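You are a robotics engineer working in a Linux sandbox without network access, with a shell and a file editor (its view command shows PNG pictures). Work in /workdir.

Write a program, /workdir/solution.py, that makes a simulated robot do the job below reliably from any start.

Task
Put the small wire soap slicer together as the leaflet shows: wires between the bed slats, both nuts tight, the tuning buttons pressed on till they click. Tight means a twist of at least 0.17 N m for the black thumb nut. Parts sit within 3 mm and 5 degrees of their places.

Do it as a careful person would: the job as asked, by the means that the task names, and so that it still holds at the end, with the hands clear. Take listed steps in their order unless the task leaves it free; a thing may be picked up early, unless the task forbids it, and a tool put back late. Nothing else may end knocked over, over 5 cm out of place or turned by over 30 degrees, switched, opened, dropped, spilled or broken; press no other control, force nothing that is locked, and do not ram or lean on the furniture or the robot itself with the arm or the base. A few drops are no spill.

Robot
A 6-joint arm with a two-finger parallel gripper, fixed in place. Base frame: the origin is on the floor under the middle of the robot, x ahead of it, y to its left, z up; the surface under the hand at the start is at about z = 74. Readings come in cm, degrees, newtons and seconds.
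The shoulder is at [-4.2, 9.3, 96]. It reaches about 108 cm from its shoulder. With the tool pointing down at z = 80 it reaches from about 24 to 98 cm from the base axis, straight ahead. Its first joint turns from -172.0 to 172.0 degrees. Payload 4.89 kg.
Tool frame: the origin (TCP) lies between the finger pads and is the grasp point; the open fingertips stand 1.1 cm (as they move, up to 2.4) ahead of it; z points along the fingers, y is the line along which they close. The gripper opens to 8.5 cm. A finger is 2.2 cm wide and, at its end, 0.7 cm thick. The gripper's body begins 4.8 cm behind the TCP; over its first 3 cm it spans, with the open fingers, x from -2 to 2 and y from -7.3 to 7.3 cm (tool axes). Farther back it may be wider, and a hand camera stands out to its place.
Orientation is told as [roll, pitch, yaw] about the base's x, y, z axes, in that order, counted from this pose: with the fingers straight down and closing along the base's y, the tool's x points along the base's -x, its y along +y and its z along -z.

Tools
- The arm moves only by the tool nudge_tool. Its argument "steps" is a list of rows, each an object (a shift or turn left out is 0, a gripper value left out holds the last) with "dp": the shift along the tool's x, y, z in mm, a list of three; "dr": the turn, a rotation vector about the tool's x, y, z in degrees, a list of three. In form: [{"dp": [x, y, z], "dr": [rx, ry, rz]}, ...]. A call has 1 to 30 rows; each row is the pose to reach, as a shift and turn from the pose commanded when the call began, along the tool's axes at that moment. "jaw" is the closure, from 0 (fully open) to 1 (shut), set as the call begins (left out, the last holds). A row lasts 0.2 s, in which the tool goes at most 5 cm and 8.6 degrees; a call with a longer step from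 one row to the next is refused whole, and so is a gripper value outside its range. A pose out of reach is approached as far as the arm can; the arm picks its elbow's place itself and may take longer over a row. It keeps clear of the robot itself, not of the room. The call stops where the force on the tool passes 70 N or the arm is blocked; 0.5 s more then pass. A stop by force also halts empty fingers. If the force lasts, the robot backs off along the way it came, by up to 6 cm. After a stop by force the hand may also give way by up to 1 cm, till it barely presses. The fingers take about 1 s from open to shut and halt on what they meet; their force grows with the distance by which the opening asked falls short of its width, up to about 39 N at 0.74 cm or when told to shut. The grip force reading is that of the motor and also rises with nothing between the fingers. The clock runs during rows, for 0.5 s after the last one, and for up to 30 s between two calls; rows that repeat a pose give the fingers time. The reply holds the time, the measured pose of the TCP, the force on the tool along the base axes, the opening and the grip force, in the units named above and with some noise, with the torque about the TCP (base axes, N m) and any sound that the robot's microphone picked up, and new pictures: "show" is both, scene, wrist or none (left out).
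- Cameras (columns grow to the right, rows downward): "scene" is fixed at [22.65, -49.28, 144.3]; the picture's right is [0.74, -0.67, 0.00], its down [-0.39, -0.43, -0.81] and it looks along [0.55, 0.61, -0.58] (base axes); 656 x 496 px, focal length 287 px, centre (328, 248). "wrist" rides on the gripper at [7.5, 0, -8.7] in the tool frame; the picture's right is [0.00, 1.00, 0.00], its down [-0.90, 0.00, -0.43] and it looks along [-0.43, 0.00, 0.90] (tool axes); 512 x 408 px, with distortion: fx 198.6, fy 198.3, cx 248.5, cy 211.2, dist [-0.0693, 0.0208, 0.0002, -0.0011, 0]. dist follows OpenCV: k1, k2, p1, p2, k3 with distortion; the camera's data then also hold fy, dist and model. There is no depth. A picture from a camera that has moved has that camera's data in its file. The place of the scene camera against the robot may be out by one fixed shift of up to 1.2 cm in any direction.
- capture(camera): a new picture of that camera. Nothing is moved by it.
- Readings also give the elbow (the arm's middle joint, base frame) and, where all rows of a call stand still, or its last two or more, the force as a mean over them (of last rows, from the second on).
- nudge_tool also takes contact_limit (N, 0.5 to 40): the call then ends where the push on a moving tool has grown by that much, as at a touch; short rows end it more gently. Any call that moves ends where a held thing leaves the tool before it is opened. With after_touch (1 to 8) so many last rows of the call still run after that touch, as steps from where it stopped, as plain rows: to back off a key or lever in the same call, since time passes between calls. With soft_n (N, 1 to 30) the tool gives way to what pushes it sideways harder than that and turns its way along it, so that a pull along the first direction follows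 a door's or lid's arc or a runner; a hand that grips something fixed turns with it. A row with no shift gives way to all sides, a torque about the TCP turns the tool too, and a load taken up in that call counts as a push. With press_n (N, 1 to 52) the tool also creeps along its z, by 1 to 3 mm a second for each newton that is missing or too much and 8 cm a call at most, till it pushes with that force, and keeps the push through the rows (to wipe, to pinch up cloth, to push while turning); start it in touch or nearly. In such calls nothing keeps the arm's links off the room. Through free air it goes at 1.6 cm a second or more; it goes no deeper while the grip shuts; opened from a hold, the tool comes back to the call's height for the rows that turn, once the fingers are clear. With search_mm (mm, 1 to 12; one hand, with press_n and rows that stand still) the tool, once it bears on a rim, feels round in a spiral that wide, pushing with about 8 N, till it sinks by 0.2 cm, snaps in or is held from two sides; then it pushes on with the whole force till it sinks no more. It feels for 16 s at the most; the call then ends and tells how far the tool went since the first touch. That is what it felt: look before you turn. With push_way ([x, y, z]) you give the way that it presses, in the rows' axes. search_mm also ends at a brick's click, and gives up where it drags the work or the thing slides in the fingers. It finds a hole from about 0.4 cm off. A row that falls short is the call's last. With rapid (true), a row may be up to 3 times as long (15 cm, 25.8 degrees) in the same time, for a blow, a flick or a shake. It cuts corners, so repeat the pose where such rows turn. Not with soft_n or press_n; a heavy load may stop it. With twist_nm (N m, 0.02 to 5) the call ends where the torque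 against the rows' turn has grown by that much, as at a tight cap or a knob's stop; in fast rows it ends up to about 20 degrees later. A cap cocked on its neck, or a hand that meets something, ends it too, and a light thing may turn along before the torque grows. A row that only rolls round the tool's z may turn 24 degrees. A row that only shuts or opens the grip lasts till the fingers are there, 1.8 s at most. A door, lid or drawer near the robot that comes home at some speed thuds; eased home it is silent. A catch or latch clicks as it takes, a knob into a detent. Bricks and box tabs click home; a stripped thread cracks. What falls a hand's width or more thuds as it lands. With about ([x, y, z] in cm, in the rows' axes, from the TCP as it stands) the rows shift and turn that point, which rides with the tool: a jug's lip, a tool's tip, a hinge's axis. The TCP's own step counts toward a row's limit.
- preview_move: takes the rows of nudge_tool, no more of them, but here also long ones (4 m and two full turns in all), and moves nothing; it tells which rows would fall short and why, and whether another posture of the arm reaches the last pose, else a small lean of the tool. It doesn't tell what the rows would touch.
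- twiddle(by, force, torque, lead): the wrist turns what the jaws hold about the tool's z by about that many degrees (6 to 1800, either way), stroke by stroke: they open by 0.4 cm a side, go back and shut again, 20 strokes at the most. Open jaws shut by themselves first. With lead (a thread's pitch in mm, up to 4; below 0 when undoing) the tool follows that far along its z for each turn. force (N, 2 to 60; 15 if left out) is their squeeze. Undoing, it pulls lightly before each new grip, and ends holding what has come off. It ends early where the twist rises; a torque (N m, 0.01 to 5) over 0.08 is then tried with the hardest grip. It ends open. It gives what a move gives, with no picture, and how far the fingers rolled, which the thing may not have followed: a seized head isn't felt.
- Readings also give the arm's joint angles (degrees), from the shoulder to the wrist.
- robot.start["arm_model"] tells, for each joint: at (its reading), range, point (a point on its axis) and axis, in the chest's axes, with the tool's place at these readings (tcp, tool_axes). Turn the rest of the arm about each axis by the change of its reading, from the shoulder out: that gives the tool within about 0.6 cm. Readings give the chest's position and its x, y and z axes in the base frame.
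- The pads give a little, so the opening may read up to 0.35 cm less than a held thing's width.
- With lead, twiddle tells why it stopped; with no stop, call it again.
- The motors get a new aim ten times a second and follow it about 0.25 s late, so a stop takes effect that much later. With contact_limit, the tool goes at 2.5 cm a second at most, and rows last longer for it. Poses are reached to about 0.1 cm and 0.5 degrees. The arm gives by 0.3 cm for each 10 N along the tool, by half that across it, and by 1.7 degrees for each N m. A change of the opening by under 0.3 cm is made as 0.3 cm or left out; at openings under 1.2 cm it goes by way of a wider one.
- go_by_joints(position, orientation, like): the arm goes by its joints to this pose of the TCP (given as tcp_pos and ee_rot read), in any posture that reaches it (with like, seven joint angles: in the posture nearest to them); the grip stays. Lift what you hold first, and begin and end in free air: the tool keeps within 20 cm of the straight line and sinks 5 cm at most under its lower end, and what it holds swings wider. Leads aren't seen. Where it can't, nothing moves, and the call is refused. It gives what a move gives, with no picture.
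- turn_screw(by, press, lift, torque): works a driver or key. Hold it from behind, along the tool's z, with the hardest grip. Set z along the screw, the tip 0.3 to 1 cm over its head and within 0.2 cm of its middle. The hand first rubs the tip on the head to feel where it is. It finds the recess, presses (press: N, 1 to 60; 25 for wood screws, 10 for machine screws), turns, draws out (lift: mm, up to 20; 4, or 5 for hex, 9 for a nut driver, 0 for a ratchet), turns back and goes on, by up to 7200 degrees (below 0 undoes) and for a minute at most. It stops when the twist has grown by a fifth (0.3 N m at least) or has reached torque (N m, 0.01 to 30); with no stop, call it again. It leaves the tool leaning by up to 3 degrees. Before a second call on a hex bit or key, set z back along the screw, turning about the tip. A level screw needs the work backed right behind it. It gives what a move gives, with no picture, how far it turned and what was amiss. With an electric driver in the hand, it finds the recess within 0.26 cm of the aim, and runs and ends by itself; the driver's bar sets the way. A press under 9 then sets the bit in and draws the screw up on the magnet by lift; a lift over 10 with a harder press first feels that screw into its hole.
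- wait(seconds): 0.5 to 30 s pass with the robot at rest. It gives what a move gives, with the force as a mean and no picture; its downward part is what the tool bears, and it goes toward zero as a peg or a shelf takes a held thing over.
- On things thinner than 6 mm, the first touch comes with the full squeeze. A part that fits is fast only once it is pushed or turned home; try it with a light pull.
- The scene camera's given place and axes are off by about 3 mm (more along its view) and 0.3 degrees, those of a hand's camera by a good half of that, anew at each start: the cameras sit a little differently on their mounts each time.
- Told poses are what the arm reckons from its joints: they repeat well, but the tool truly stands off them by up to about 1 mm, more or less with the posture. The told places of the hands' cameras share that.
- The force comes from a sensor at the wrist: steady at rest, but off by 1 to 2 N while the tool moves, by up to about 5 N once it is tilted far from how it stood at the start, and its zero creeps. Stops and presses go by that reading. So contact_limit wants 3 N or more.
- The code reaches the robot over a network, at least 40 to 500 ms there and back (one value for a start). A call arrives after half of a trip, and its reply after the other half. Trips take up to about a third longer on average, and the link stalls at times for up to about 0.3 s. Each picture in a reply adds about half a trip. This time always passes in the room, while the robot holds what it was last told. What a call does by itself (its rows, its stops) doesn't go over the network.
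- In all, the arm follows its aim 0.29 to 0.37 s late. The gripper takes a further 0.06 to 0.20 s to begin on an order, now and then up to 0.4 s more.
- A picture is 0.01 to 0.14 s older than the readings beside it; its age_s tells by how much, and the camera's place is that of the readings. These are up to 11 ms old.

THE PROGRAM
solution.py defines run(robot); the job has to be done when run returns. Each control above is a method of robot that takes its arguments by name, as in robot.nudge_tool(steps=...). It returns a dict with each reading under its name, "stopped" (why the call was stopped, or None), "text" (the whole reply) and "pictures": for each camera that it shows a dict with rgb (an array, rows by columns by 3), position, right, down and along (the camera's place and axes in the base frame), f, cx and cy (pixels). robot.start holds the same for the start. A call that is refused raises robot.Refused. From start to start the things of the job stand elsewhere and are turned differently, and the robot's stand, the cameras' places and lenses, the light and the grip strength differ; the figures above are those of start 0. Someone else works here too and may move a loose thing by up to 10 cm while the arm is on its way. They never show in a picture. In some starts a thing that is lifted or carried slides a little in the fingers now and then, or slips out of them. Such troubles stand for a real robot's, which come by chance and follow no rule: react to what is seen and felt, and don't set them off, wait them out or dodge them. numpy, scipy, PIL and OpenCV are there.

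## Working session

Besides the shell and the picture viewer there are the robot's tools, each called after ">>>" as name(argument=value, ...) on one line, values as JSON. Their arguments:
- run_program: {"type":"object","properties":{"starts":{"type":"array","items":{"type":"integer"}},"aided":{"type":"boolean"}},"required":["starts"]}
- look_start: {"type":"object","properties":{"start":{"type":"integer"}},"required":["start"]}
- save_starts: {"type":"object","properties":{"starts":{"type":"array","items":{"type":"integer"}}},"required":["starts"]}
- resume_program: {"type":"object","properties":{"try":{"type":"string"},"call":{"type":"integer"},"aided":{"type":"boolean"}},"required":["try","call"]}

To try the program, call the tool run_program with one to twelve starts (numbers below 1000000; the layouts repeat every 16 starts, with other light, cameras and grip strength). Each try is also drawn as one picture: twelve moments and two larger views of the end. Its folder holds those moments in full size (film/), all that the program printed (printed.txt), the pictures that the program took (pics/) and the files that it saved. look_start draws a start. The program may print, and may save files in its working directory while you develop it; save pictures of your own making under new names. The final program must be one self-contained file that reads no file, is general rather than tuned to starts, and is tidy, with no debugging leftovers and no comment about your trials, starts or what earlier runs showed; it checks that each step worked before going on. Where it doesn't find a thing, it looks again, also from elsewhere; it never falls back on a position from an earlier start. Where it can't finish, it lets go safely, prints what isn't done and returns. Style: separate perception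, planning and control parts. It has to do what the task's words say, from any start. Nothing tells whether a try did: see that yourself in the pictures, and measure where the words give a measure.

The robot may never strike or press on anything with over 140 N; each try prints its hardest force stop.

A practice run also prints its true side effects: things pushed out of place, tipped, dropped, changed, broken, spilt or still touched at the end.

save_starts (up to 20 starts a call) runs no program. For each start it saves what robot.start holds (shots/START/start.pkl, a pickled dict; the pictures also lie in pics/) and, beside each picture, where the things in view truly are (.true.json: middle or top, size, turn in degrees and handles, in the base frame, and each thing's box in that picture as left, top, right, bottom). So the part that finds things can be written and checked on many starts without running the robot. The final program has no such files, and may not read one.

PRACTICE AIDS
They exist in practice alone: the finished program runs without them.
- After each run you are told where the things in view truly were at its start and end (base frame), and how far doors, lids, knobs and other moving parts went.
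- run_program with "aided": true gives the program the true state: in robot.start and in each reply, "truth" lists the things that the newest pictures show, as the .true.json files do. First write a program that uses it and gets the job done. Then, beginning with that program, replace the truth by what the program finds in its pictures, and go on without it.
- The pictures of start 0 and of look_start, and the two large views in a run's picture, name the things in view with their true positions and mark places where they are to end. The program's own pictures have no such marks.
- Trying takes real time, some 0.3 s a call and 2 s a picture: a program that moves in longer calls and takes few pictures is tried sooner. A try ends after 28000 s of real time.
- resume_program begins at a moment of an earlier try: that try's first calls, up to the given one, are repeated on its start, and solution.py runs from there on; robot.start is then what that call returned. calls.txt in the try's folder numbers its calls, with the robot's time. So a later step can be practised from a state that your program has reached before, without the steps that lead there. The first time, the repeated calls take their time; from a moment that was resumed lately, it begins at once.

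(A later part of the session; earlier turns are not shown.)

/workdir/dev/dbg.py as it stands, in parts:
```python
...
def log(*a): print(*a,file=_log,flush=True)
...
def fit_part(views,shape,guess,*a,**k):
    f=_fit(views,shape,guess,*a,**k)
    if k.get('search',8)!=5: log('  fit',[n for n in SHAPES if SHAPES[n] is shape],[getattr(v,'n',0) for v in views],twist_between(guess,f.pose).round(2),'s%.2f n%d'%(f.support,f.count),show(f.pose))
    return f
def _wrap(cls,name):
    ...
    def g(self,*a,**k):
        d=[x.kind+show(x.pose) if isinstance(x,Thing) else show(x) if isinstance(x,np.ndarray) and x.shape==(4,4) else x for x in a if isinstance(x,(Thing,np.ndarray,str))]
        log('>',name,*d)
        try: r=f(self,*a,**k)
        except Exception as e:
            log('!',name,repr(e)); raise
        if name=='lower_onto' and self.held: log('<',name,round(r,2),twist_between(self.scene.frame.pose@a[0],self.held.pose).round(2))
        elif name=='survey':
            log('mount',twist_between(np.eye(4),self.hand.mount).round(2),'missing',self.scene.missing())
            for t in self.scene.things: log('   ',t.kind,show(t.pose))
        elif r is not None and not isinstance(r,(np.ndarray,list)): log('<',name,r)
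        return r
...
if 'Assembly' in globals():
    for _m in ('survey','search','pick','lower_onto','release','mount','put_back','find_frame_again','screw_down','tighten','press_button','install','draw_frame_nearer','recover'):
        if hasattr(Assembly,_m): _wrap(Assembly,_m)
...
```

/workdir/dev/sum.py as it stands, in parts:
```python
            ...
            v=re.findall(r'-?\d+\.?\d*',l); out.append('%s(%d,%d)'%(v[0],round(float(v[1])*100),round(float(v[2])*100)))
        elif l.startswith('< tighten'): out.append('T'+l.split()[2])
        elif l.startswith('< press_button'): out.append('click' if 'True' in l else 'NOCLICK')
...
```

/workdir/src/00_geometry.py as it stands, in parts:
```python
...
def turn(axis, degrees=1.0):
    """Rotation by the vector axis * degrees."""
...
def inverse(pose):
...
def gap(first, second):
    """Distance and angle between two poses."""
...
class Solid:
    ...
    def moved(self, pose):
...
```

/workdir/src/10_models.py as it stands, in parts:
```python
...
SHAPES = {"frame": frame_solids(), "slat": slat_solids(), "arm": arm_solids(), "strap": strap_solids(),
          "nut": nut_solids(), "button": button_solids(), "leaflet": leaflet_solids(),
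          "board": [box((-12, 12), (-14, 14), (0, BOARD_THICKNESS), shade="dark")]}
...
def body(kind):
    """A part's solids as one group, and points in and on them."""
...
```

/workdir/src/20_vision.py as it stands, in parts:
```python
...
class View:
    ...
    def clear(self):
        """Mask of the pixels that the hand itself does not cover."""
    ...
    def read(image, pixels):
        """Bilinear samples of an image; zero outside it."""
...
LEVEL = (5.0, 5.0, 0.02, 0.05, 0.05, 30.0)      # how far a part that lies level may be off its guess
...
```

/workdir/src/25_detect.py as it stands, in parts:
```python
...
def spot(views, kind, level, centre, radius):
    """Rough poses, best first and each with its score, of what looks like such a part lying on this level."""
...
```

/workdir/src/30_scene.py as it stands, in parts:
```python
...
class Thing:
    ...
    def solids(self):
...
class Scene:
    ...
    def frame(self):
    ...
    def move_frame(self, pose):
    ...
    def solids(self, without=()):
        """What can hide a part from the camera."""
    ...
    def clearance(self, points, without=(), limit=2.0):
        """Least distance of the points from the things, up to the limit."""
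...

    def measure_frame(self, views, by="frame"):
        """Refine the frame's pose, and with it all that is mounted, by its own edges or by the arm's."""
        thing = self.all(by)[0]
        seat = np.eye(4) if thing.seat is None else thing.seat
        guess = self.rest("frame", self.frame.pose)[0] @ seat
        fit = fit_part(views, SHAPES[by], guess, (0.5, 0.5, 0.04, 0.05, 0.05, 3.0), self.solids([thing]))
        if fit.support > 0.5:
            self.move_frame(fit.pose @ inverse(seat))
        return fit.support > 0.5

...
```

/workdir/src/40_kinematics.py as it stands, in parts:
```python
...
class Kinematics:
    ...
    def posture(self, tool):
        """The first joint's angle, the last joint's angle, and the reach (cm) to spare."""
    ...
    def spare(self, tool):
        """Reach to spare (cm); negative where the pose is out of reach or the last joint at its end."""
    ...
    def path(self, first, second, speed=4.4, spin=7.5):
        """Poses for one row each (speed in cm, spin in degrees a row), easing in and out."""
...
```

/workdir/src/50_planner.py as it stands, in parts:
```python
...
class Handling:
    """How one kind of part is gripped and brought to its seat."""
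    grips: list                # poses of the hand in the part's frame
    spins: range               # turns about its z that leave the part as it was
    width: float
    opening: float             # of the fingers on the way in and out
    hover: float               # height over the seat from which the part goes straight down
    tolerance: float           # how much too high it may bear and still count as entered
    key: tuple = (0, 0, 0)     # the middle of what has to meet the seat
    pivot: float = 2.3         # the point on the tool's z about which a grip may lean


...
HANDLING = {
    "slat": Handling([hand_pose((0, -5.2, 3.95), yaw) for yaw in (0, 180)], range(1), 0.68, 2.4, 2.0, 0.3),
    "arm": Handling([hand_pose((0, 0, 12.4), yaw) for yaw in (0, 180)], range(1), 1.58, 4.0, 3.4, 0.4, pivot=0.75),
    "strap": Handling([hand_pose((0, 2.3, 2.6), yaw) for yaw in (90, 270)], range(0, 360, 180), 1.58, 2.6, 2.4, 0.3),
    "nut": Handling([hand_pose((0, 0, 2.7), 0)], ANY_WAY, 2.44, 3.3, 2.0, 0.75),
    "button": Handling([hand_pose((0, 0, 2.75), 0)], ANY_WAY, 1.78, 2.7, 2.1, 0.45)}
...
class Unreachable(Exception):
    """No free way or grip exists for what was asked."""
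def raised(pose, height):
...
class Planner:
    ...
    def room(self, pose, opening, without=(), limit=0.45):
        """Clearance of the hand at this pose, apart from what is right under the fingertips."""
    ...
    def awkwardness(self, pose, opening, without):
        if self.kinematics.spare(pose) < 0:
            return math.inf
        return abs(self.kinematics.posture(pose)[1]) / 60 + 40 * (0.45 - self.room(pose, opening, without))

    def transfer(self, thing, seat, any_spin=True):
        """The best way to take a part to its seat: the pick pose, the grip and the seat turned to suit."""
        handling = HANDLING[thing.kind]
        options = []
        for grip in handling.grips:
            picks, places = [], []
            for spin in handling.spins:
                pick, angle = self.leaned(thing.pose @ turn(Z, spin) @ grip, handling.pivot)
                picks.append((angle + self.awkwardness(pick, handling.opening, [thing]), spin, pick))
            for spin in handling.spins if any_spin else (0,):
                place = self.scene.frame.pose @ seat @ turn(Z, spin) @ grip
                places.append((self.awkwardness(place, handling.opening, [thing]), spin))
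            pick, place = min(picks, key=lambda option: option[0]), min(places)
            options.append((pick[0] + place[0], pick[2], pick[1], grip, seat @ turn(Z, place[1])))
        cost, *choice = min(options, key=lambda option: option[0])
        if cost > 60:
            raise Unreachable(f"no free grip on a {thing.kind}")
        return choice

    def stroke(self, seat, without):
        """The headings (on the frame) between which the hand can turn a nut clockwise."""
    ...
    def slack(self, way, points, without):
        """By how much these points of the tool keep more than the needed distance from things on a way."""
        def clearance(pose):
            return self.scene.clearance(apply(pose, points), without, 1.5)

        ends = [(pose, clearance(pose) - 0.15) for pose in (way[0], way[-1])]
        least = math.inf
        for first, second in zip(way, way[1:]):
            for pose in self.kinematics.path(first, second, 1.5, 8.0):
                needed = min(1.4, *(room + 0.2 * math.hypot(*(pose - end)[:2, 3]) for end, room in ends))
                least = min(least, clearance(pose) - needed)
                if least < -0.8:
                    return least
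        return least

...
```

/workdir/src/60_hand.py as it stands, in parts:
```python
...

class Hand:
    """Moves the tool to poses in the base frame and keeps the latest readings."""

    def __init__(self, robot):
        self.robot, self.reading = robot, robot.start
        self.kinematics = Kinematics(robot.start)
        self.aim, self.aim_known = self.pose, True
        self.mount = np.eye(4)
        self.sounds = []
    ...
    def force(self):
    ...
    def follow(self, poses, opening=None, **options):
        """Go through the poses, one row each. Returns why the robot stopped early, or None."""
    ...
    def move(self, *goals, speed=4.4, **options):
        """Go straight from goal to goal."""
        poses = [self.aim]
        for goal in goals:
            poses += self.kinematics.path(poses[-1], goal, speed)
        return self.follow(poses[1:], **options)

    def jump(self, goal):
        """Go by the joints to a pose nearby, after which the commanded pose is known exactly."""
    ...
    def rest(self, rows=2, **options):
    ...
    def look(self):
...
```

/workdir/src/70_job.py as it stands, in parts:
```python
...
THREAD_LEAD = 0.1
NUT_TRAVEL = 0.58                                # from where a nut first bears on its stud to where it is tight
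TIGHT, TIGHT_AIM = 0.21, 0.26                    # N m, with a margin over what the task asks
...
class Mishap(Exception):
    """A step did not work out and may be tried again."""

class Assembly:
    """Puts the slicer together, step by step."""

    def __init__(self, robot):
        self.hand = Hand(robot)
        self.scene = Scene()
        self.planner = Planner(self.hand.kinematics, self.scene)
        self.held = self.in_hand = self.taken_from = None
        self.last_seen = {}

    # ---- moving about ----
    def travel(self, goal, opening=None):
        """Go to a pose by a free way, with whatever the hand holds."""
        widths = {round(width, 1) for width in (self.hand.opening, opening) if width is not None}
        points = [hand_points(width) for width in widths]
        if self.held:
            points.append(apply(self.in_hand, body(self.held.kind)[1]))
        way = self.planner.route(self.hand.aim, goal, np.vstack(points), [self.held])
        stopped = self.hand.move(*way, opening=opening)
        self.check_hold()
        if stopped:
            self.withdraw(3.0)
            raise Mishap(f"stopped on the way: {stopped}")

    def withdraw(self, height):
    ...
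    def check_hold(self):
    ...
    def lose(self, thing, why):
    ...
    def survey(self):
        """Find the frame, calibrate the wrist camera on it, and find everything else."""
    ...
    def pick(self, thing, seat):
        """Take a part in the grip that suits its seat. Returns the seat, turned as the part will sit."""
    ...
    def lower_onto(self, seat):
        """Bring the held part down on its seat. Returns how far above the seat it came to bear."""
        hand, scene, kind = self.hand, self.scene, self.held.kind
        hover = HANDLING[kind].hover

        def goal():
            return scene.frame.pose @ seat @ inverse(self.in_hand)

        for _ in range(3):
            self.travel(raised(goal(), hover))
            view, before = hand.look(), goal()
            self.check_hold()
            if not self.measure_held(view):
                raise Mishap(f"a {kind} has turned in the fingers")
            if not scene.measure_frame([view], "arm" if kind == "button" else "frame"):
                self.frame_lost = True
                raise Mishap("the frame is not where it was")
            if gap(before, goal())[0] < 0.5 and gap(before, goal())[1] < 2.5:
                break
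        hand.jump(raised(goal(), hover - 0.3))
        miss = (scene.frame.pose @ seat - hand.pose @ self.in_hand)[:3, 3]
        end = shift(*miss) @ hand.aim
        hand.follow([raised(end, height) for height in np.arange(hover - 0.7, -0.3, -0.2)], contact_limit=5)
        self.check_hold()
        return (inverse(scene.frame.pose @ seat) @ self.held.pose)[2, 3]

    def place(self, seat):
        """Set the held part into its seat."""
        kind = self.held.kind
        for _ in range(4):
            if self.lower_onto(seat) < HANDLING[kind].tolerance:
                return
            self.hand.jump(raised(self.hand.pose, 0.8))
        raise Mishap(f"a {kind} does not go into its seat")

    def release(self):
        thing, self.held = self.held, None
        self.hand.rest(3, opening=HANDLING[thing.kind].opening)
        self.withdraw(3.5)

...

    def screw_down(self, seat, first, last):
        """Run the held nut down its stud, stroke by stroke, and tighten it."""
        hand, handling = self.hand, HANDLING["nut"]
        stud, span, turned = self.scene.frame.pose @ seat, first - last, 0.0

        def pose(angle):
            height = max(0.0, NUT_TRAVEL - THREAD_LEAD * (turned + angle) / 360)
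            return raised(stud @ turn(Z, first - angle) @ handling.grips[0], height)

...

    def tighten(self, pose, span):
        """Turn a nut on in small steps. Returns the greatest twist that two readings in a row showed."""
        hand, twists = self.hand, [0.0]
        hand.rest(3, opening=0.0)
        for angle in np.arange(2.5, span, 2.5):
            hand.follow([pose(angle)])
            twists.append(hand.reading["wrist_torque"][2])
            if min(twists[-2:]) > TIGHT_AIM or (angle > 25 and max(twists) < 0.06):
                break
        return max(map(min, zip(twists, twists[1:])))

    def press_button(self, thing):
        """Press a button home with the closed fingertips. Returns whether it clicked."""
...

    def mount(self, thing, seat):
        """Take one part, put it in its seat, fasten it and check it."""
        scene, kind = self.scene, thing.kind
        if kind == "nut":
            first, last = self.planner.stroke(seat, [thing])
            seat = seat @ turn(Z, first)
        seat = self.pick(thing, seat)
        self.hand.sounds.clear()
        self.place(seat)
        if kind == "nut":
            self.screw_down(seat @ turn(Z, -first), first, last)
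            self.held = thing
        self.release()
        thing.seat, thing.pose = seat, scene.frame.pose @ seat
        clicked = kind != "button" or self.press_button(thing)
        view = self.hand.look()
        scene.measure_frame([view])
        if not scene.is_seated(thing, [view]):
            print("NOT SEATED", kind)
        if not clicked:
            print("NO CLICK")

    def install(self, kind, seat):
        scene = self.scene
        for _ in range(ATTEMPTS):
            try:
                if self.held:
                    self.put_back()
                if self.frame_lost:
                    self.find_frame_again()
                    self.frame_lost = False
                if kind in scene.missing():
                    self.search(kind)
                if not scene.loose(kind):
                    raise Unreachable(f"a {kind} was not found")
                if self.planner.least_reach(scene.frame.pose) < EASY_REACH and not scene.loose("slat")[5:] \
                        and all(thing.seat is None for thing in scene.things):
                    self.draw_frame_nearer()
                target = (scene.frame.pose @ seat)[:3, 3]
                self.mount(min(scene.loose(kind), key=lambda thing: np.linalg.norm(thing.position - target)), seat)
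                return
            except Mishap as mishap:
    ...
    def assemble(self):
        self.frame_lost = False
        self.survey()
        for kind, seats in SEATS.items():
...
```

```bash
cd /workdir && cp -r src src_022 && python - <<'E'
import re
def sub(f,a,b,n=1):
    s=open(f).read(); assert a in s,(f,a); open(f,'w').write(s.replace(a,b) if n==0 else s.replace(a,b,n))
# ---- scene: whole-assembly fit
s=open('src/30_scene.py').read()
i=s.index('    def measure_frame'); 
s=s[:i]+'''    def fit_assembly(self, views, guess, play, search=8):
        """Fit the frame and all that is mounted on it as one body."""
        mounted = [thing for thing in self.things if thing.seat is not None]
        shape = SHAPES["frame"] + [solid.moved(thing.seat) for thing in mounted for solid in SHAPES[thing.kind]]
        return fit_part(views, shape, guess, play, self.solids([self.frame, *mounted]), search)

    def measure_frame(self, views):
        """Refine the frame's pose, and with it all that is mounted. Returns False if it is not where it was."""
        fit = self.fit_assembly(views, self.rest("frame", self.frame.pose)[0], (0.3, 0.3, 0.04, 0.05, 0.05, 1.5))
        seen = fit.support > 0.55 and fit.count > 60
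        if seen:
            self.move_frame(fit.pose)
        return seen

    def find_moved_frame(self, views):
        """Find the frame, with what is mounted on it, near where it was."""
        guesses = [pose for pose, _ in spot(views, "frame", self.level, self.frame.position, 14)[:5]]
        best = max((self.fit_assembly(views, guess, LEVEL, 10) for guess in guesses + [self.frame.pose]),
                   key=lambda fit: fit.support)
        if best.support > 0.6:
            self.move_frame(best.pose)
        return best.support > 0.6

    def is_seated(self, thing, views):
        """Whether the pictures show a part at its seat."""
        fit = fit_part(views, SHAPES[thing.kind], thing.pose, (0.3, 0.3, 0.3, 2, 2, 2), self.solids([thing]))
        distance, angle = gap(thing.pose, fit.pose)
        return fit.support > 0.5 and distance < 0.35 and angle < 3.0


'''
open('src/30_scene.py','w').write(s)
# ---- planner: never accept a goal that lies in something
sub('src/50_planner.py','''        if self.kinematics.spare(pose) < 0:
            return math.inf
        return abs(self.kinematics.posture(pose)[1]) / 60 + 40 * (0.45 - self.room(pose, opening, without))''',
'''        room = self.room(pose, opening, without)
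        if self.kinematics.spare(pose) < 0 or room < -0.15:
            return math.inf
        return abs(self.kinematics.posture(pose)[1]) / 60 + 40 * (0.45 - room)''')
sub('src/50_planner.py','if cost > 60:','if cost == math.inf:')
sub('src/50_planner.py','''        ends = [(pose, clearance(pose) - 0.15) for pose in (way[0], way[-1])]''',
'''        ends = [(way[0], clearance(way[0]) - 0.15), (way[-1], max(clearance(way[-1]) - 0.15, 0.3))]''')
sub('src/50_planner.py','''    key: tuple = (0, 0, 0)     # the middle of what has to meet the seat\n''','')
sub('src/50_planner.py','2.44, 3.3, 2.0, 0.75)','2.44, 3.3, 2.0, 0.66)')
sub('src/60_hand.py','''            poses += self.kinematics.path(poses[-1], goal, speed)''',
'''            sinking = poses[-1][2, 3] - goal[2, 3] > 0.5
            poses += self.kinematics.path(poses[-1], goal, min(speed, SINKING_SPEED) if sinking else speed)''')
sub('src/60_hand.py','class Hand:','SINKING_SPEED = 2.4      # cm a row; slow enough to stop gently on something unforeseen\n\n\nclass Hand:')
J='src/70_job.py'
sub(J,'''if not scene.measure_frame([view], "arm" if kind == "button" else "frame"):''','if not scene.measure_frame([view]):')
s=open(J).read()
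i=s.index('    def place(self'); j=s.index('    def release(self')
s=s[:i]+'''    def height_over(self, seat):
        self.check_hold()
        return (inverse(self.scene.frame.pose @ seat) @ self.held.pose)[2, 3]

    def place(self, seat, took=lambda: True):
        """Set the held part into its seat; if looking again does not help, feel for the way in."""
        hand, kind = self.hand, self.held.kind
        for attempt in range(5):
            self.lower_onto(seat)
            if attempt > 1 and self.height_over(seat) > HANDLING[kind].tolerance:
                hand.rest(2, press_n=8, search_mm=3)
            if self.height_over(seat) < HANDLING[kind].tolerance and took():
                return
            hand.jump(raised(hand.pose, 0.8))
        raise Mishap(f"a {kind} does not go into its seat")

'''+s[j:]
s=s.replace('''        self.check_hold()
        return (inverse(scene.frame.pose @ seat) @ self.held.pose)[2, 3]
''','').replace("Bring the held part down on its seat. Returns how far above the seat it came to bear.","Bring the held part down over its seat till it bears.")
i=s.index('    def screw_down(self'); j=s.index('    def tighten(self')
s=s[:i]+'''    def start_thread(self, span):
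        """Give the held nut its first turn. Returns whether it then withstands a light pull."""
        hand, axis = self.hand, self.hand.pose @ self.in_hand
        hand.follow([raised(axis @ turn(Z, -angle) @ inverse(self.in_hand), -0.05) for angle in stroke_angles(span)])
        pressed = hand.aim
        hand.follow([raised(pressed, 0.3)] * 3)
        pull = self.free_force[2] - hand.force[2]
        hand.follow([pressed])
        self.check_hold()
        return pull > 1.8

    def screw_down(self, nut, seat, span):
        """Run a started nut down its stud, stroke by stroke, and tighten it."""
        hand, handling = self.hand, HANDLING["nut"]
        stud, turned, twist = self.scene.frame.pose @ seat, span, 0.0

        def pose(angle):
            height = max(0.0, NUT_TRAVEL - THREAD_LEAD * (turned + angle) / 360)
            return raised(stud @ turn(Z, -angle) @ handling.grips[0], height)

        while turned < 1.6 * 360 * NUT_TRAVEL / THREAD_LEAD:
            hand.follow([hand.aim] * 2 + hand.kinematics.path(hand.aim, pose(0), spin=7.5), opening=handling.opening)
            if twist > 0.08:
                twist = self.tighten(pose, span)
                if twist > TIGHT:
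                    return
            else:
                rows = [pose(0)] * 2 + [pose(angle) for angle in stroke_angles(span)]
                twist = 0.1 if hand.follow(rows, opening=0.0, twist_nm=0.1) else 0.0
            if abs(hand.opening - handling.width) > 0.3:
                self.release()
                self.lose(nut, "came off its stud")
            turned += span
        self.release()
        raise Unreachable("a nut does not draw tight")

'''+s[j:]
i=s.index('    def mount(self'); j=s.index('    def install(self')
s=s[:i]+'''    def mount(self, thing, seat):
        """Take one part, put it in its seat, fasten it and check it."""
        scene, kind = self.scene, thing.kind
        if kind == "nut":
            first, last = self.planner.stroke(seat, [thing])
            seat = self.pick(thing, seat @ turn(Z, first))
            self.place(seat, lambda: self.start_thread(first - last))
            self.screw_down(thing, seat, first - last)
        else:
            seat = self.pick(thing, seat)
            self.hand.sounds.clear()
            self.place(seat)
        self.release()
        thing.pose = scene.frame.pose @ seat
        clicked = kind != "button" or self.press_button(thing)
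        view = self.hand.look()
        scene.measure_frame([view])
        thing.seat, thing.pose = seat, scene.frame.pose @ seat
        if not scene.is_seated(thing, [view]):
            print("NOT SEATED", kind)
        if not clicked:
            print("NO CLICK")

'''+s[j:]
s=s.replace('''            self.check_hold()
            if not self.measure_held''','''            self.free_force = hand.force
            self.check_hold()
            if not self.measure_held''')
s=s.replace('''class Assembly:''','''def stroke_angles(span):
    return np.linspace(0, span, math.ceil(span / 12) + 1)[1:]


class Assembly:''')
s=s.replace("        self.last_seen = {}\n","        self.last_seen, self.frame_lost, self.free_force = {}, False, np.zeros(3)\n").replace("        self.frame_lost = False\n        self.survey()","        self.survey()")
s=s.replace("np.arange(hover - 0.7, -0.3, -0.2)], contact_limit=5)","np.arange(hover - 0.7, -0.3, -0.2)],\n                    contact_limit=8 if kind == \"arm\" else 5)")
s=s.replace('''            self.withdraw(3.0)
            raise Mishap(f"stopped on the way: {stopped}")''','''            self.withdraw(3.0)
            raise Unreachable(f"stopped on the way: {stopped}")''')
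open(J,'w').write(s)
sub('dev/dbg.py',"if name=='lower_onto' and self.held: log('<',name,round(r,2),","if name=='lower_onto' and self.held: log('<',name,round(self.height_over(a[0]),2),")
sub('dev/dbg.py',"'screw_down','tighten'","'start_thread','screw_down','tighten'")
sub('dev/dbg.py',"[n for n in SHAPES if SHAPES[n] is shape]","[n for n in SHAPES if SHAPES[n] is shape] or ['frame']")
sub('dev/sum.py',"        elif l.startswith('< tighten')","        elif l.startswith('< start_thread') and 'False' in l: out.append('NOTHREAD')\n        elif 'search_mm' in l: out.append('FEEL')\n        elif l.startswith('< tighten')")
E
python dev/build.py dev/dbg.py
```

```text
(no output)
```

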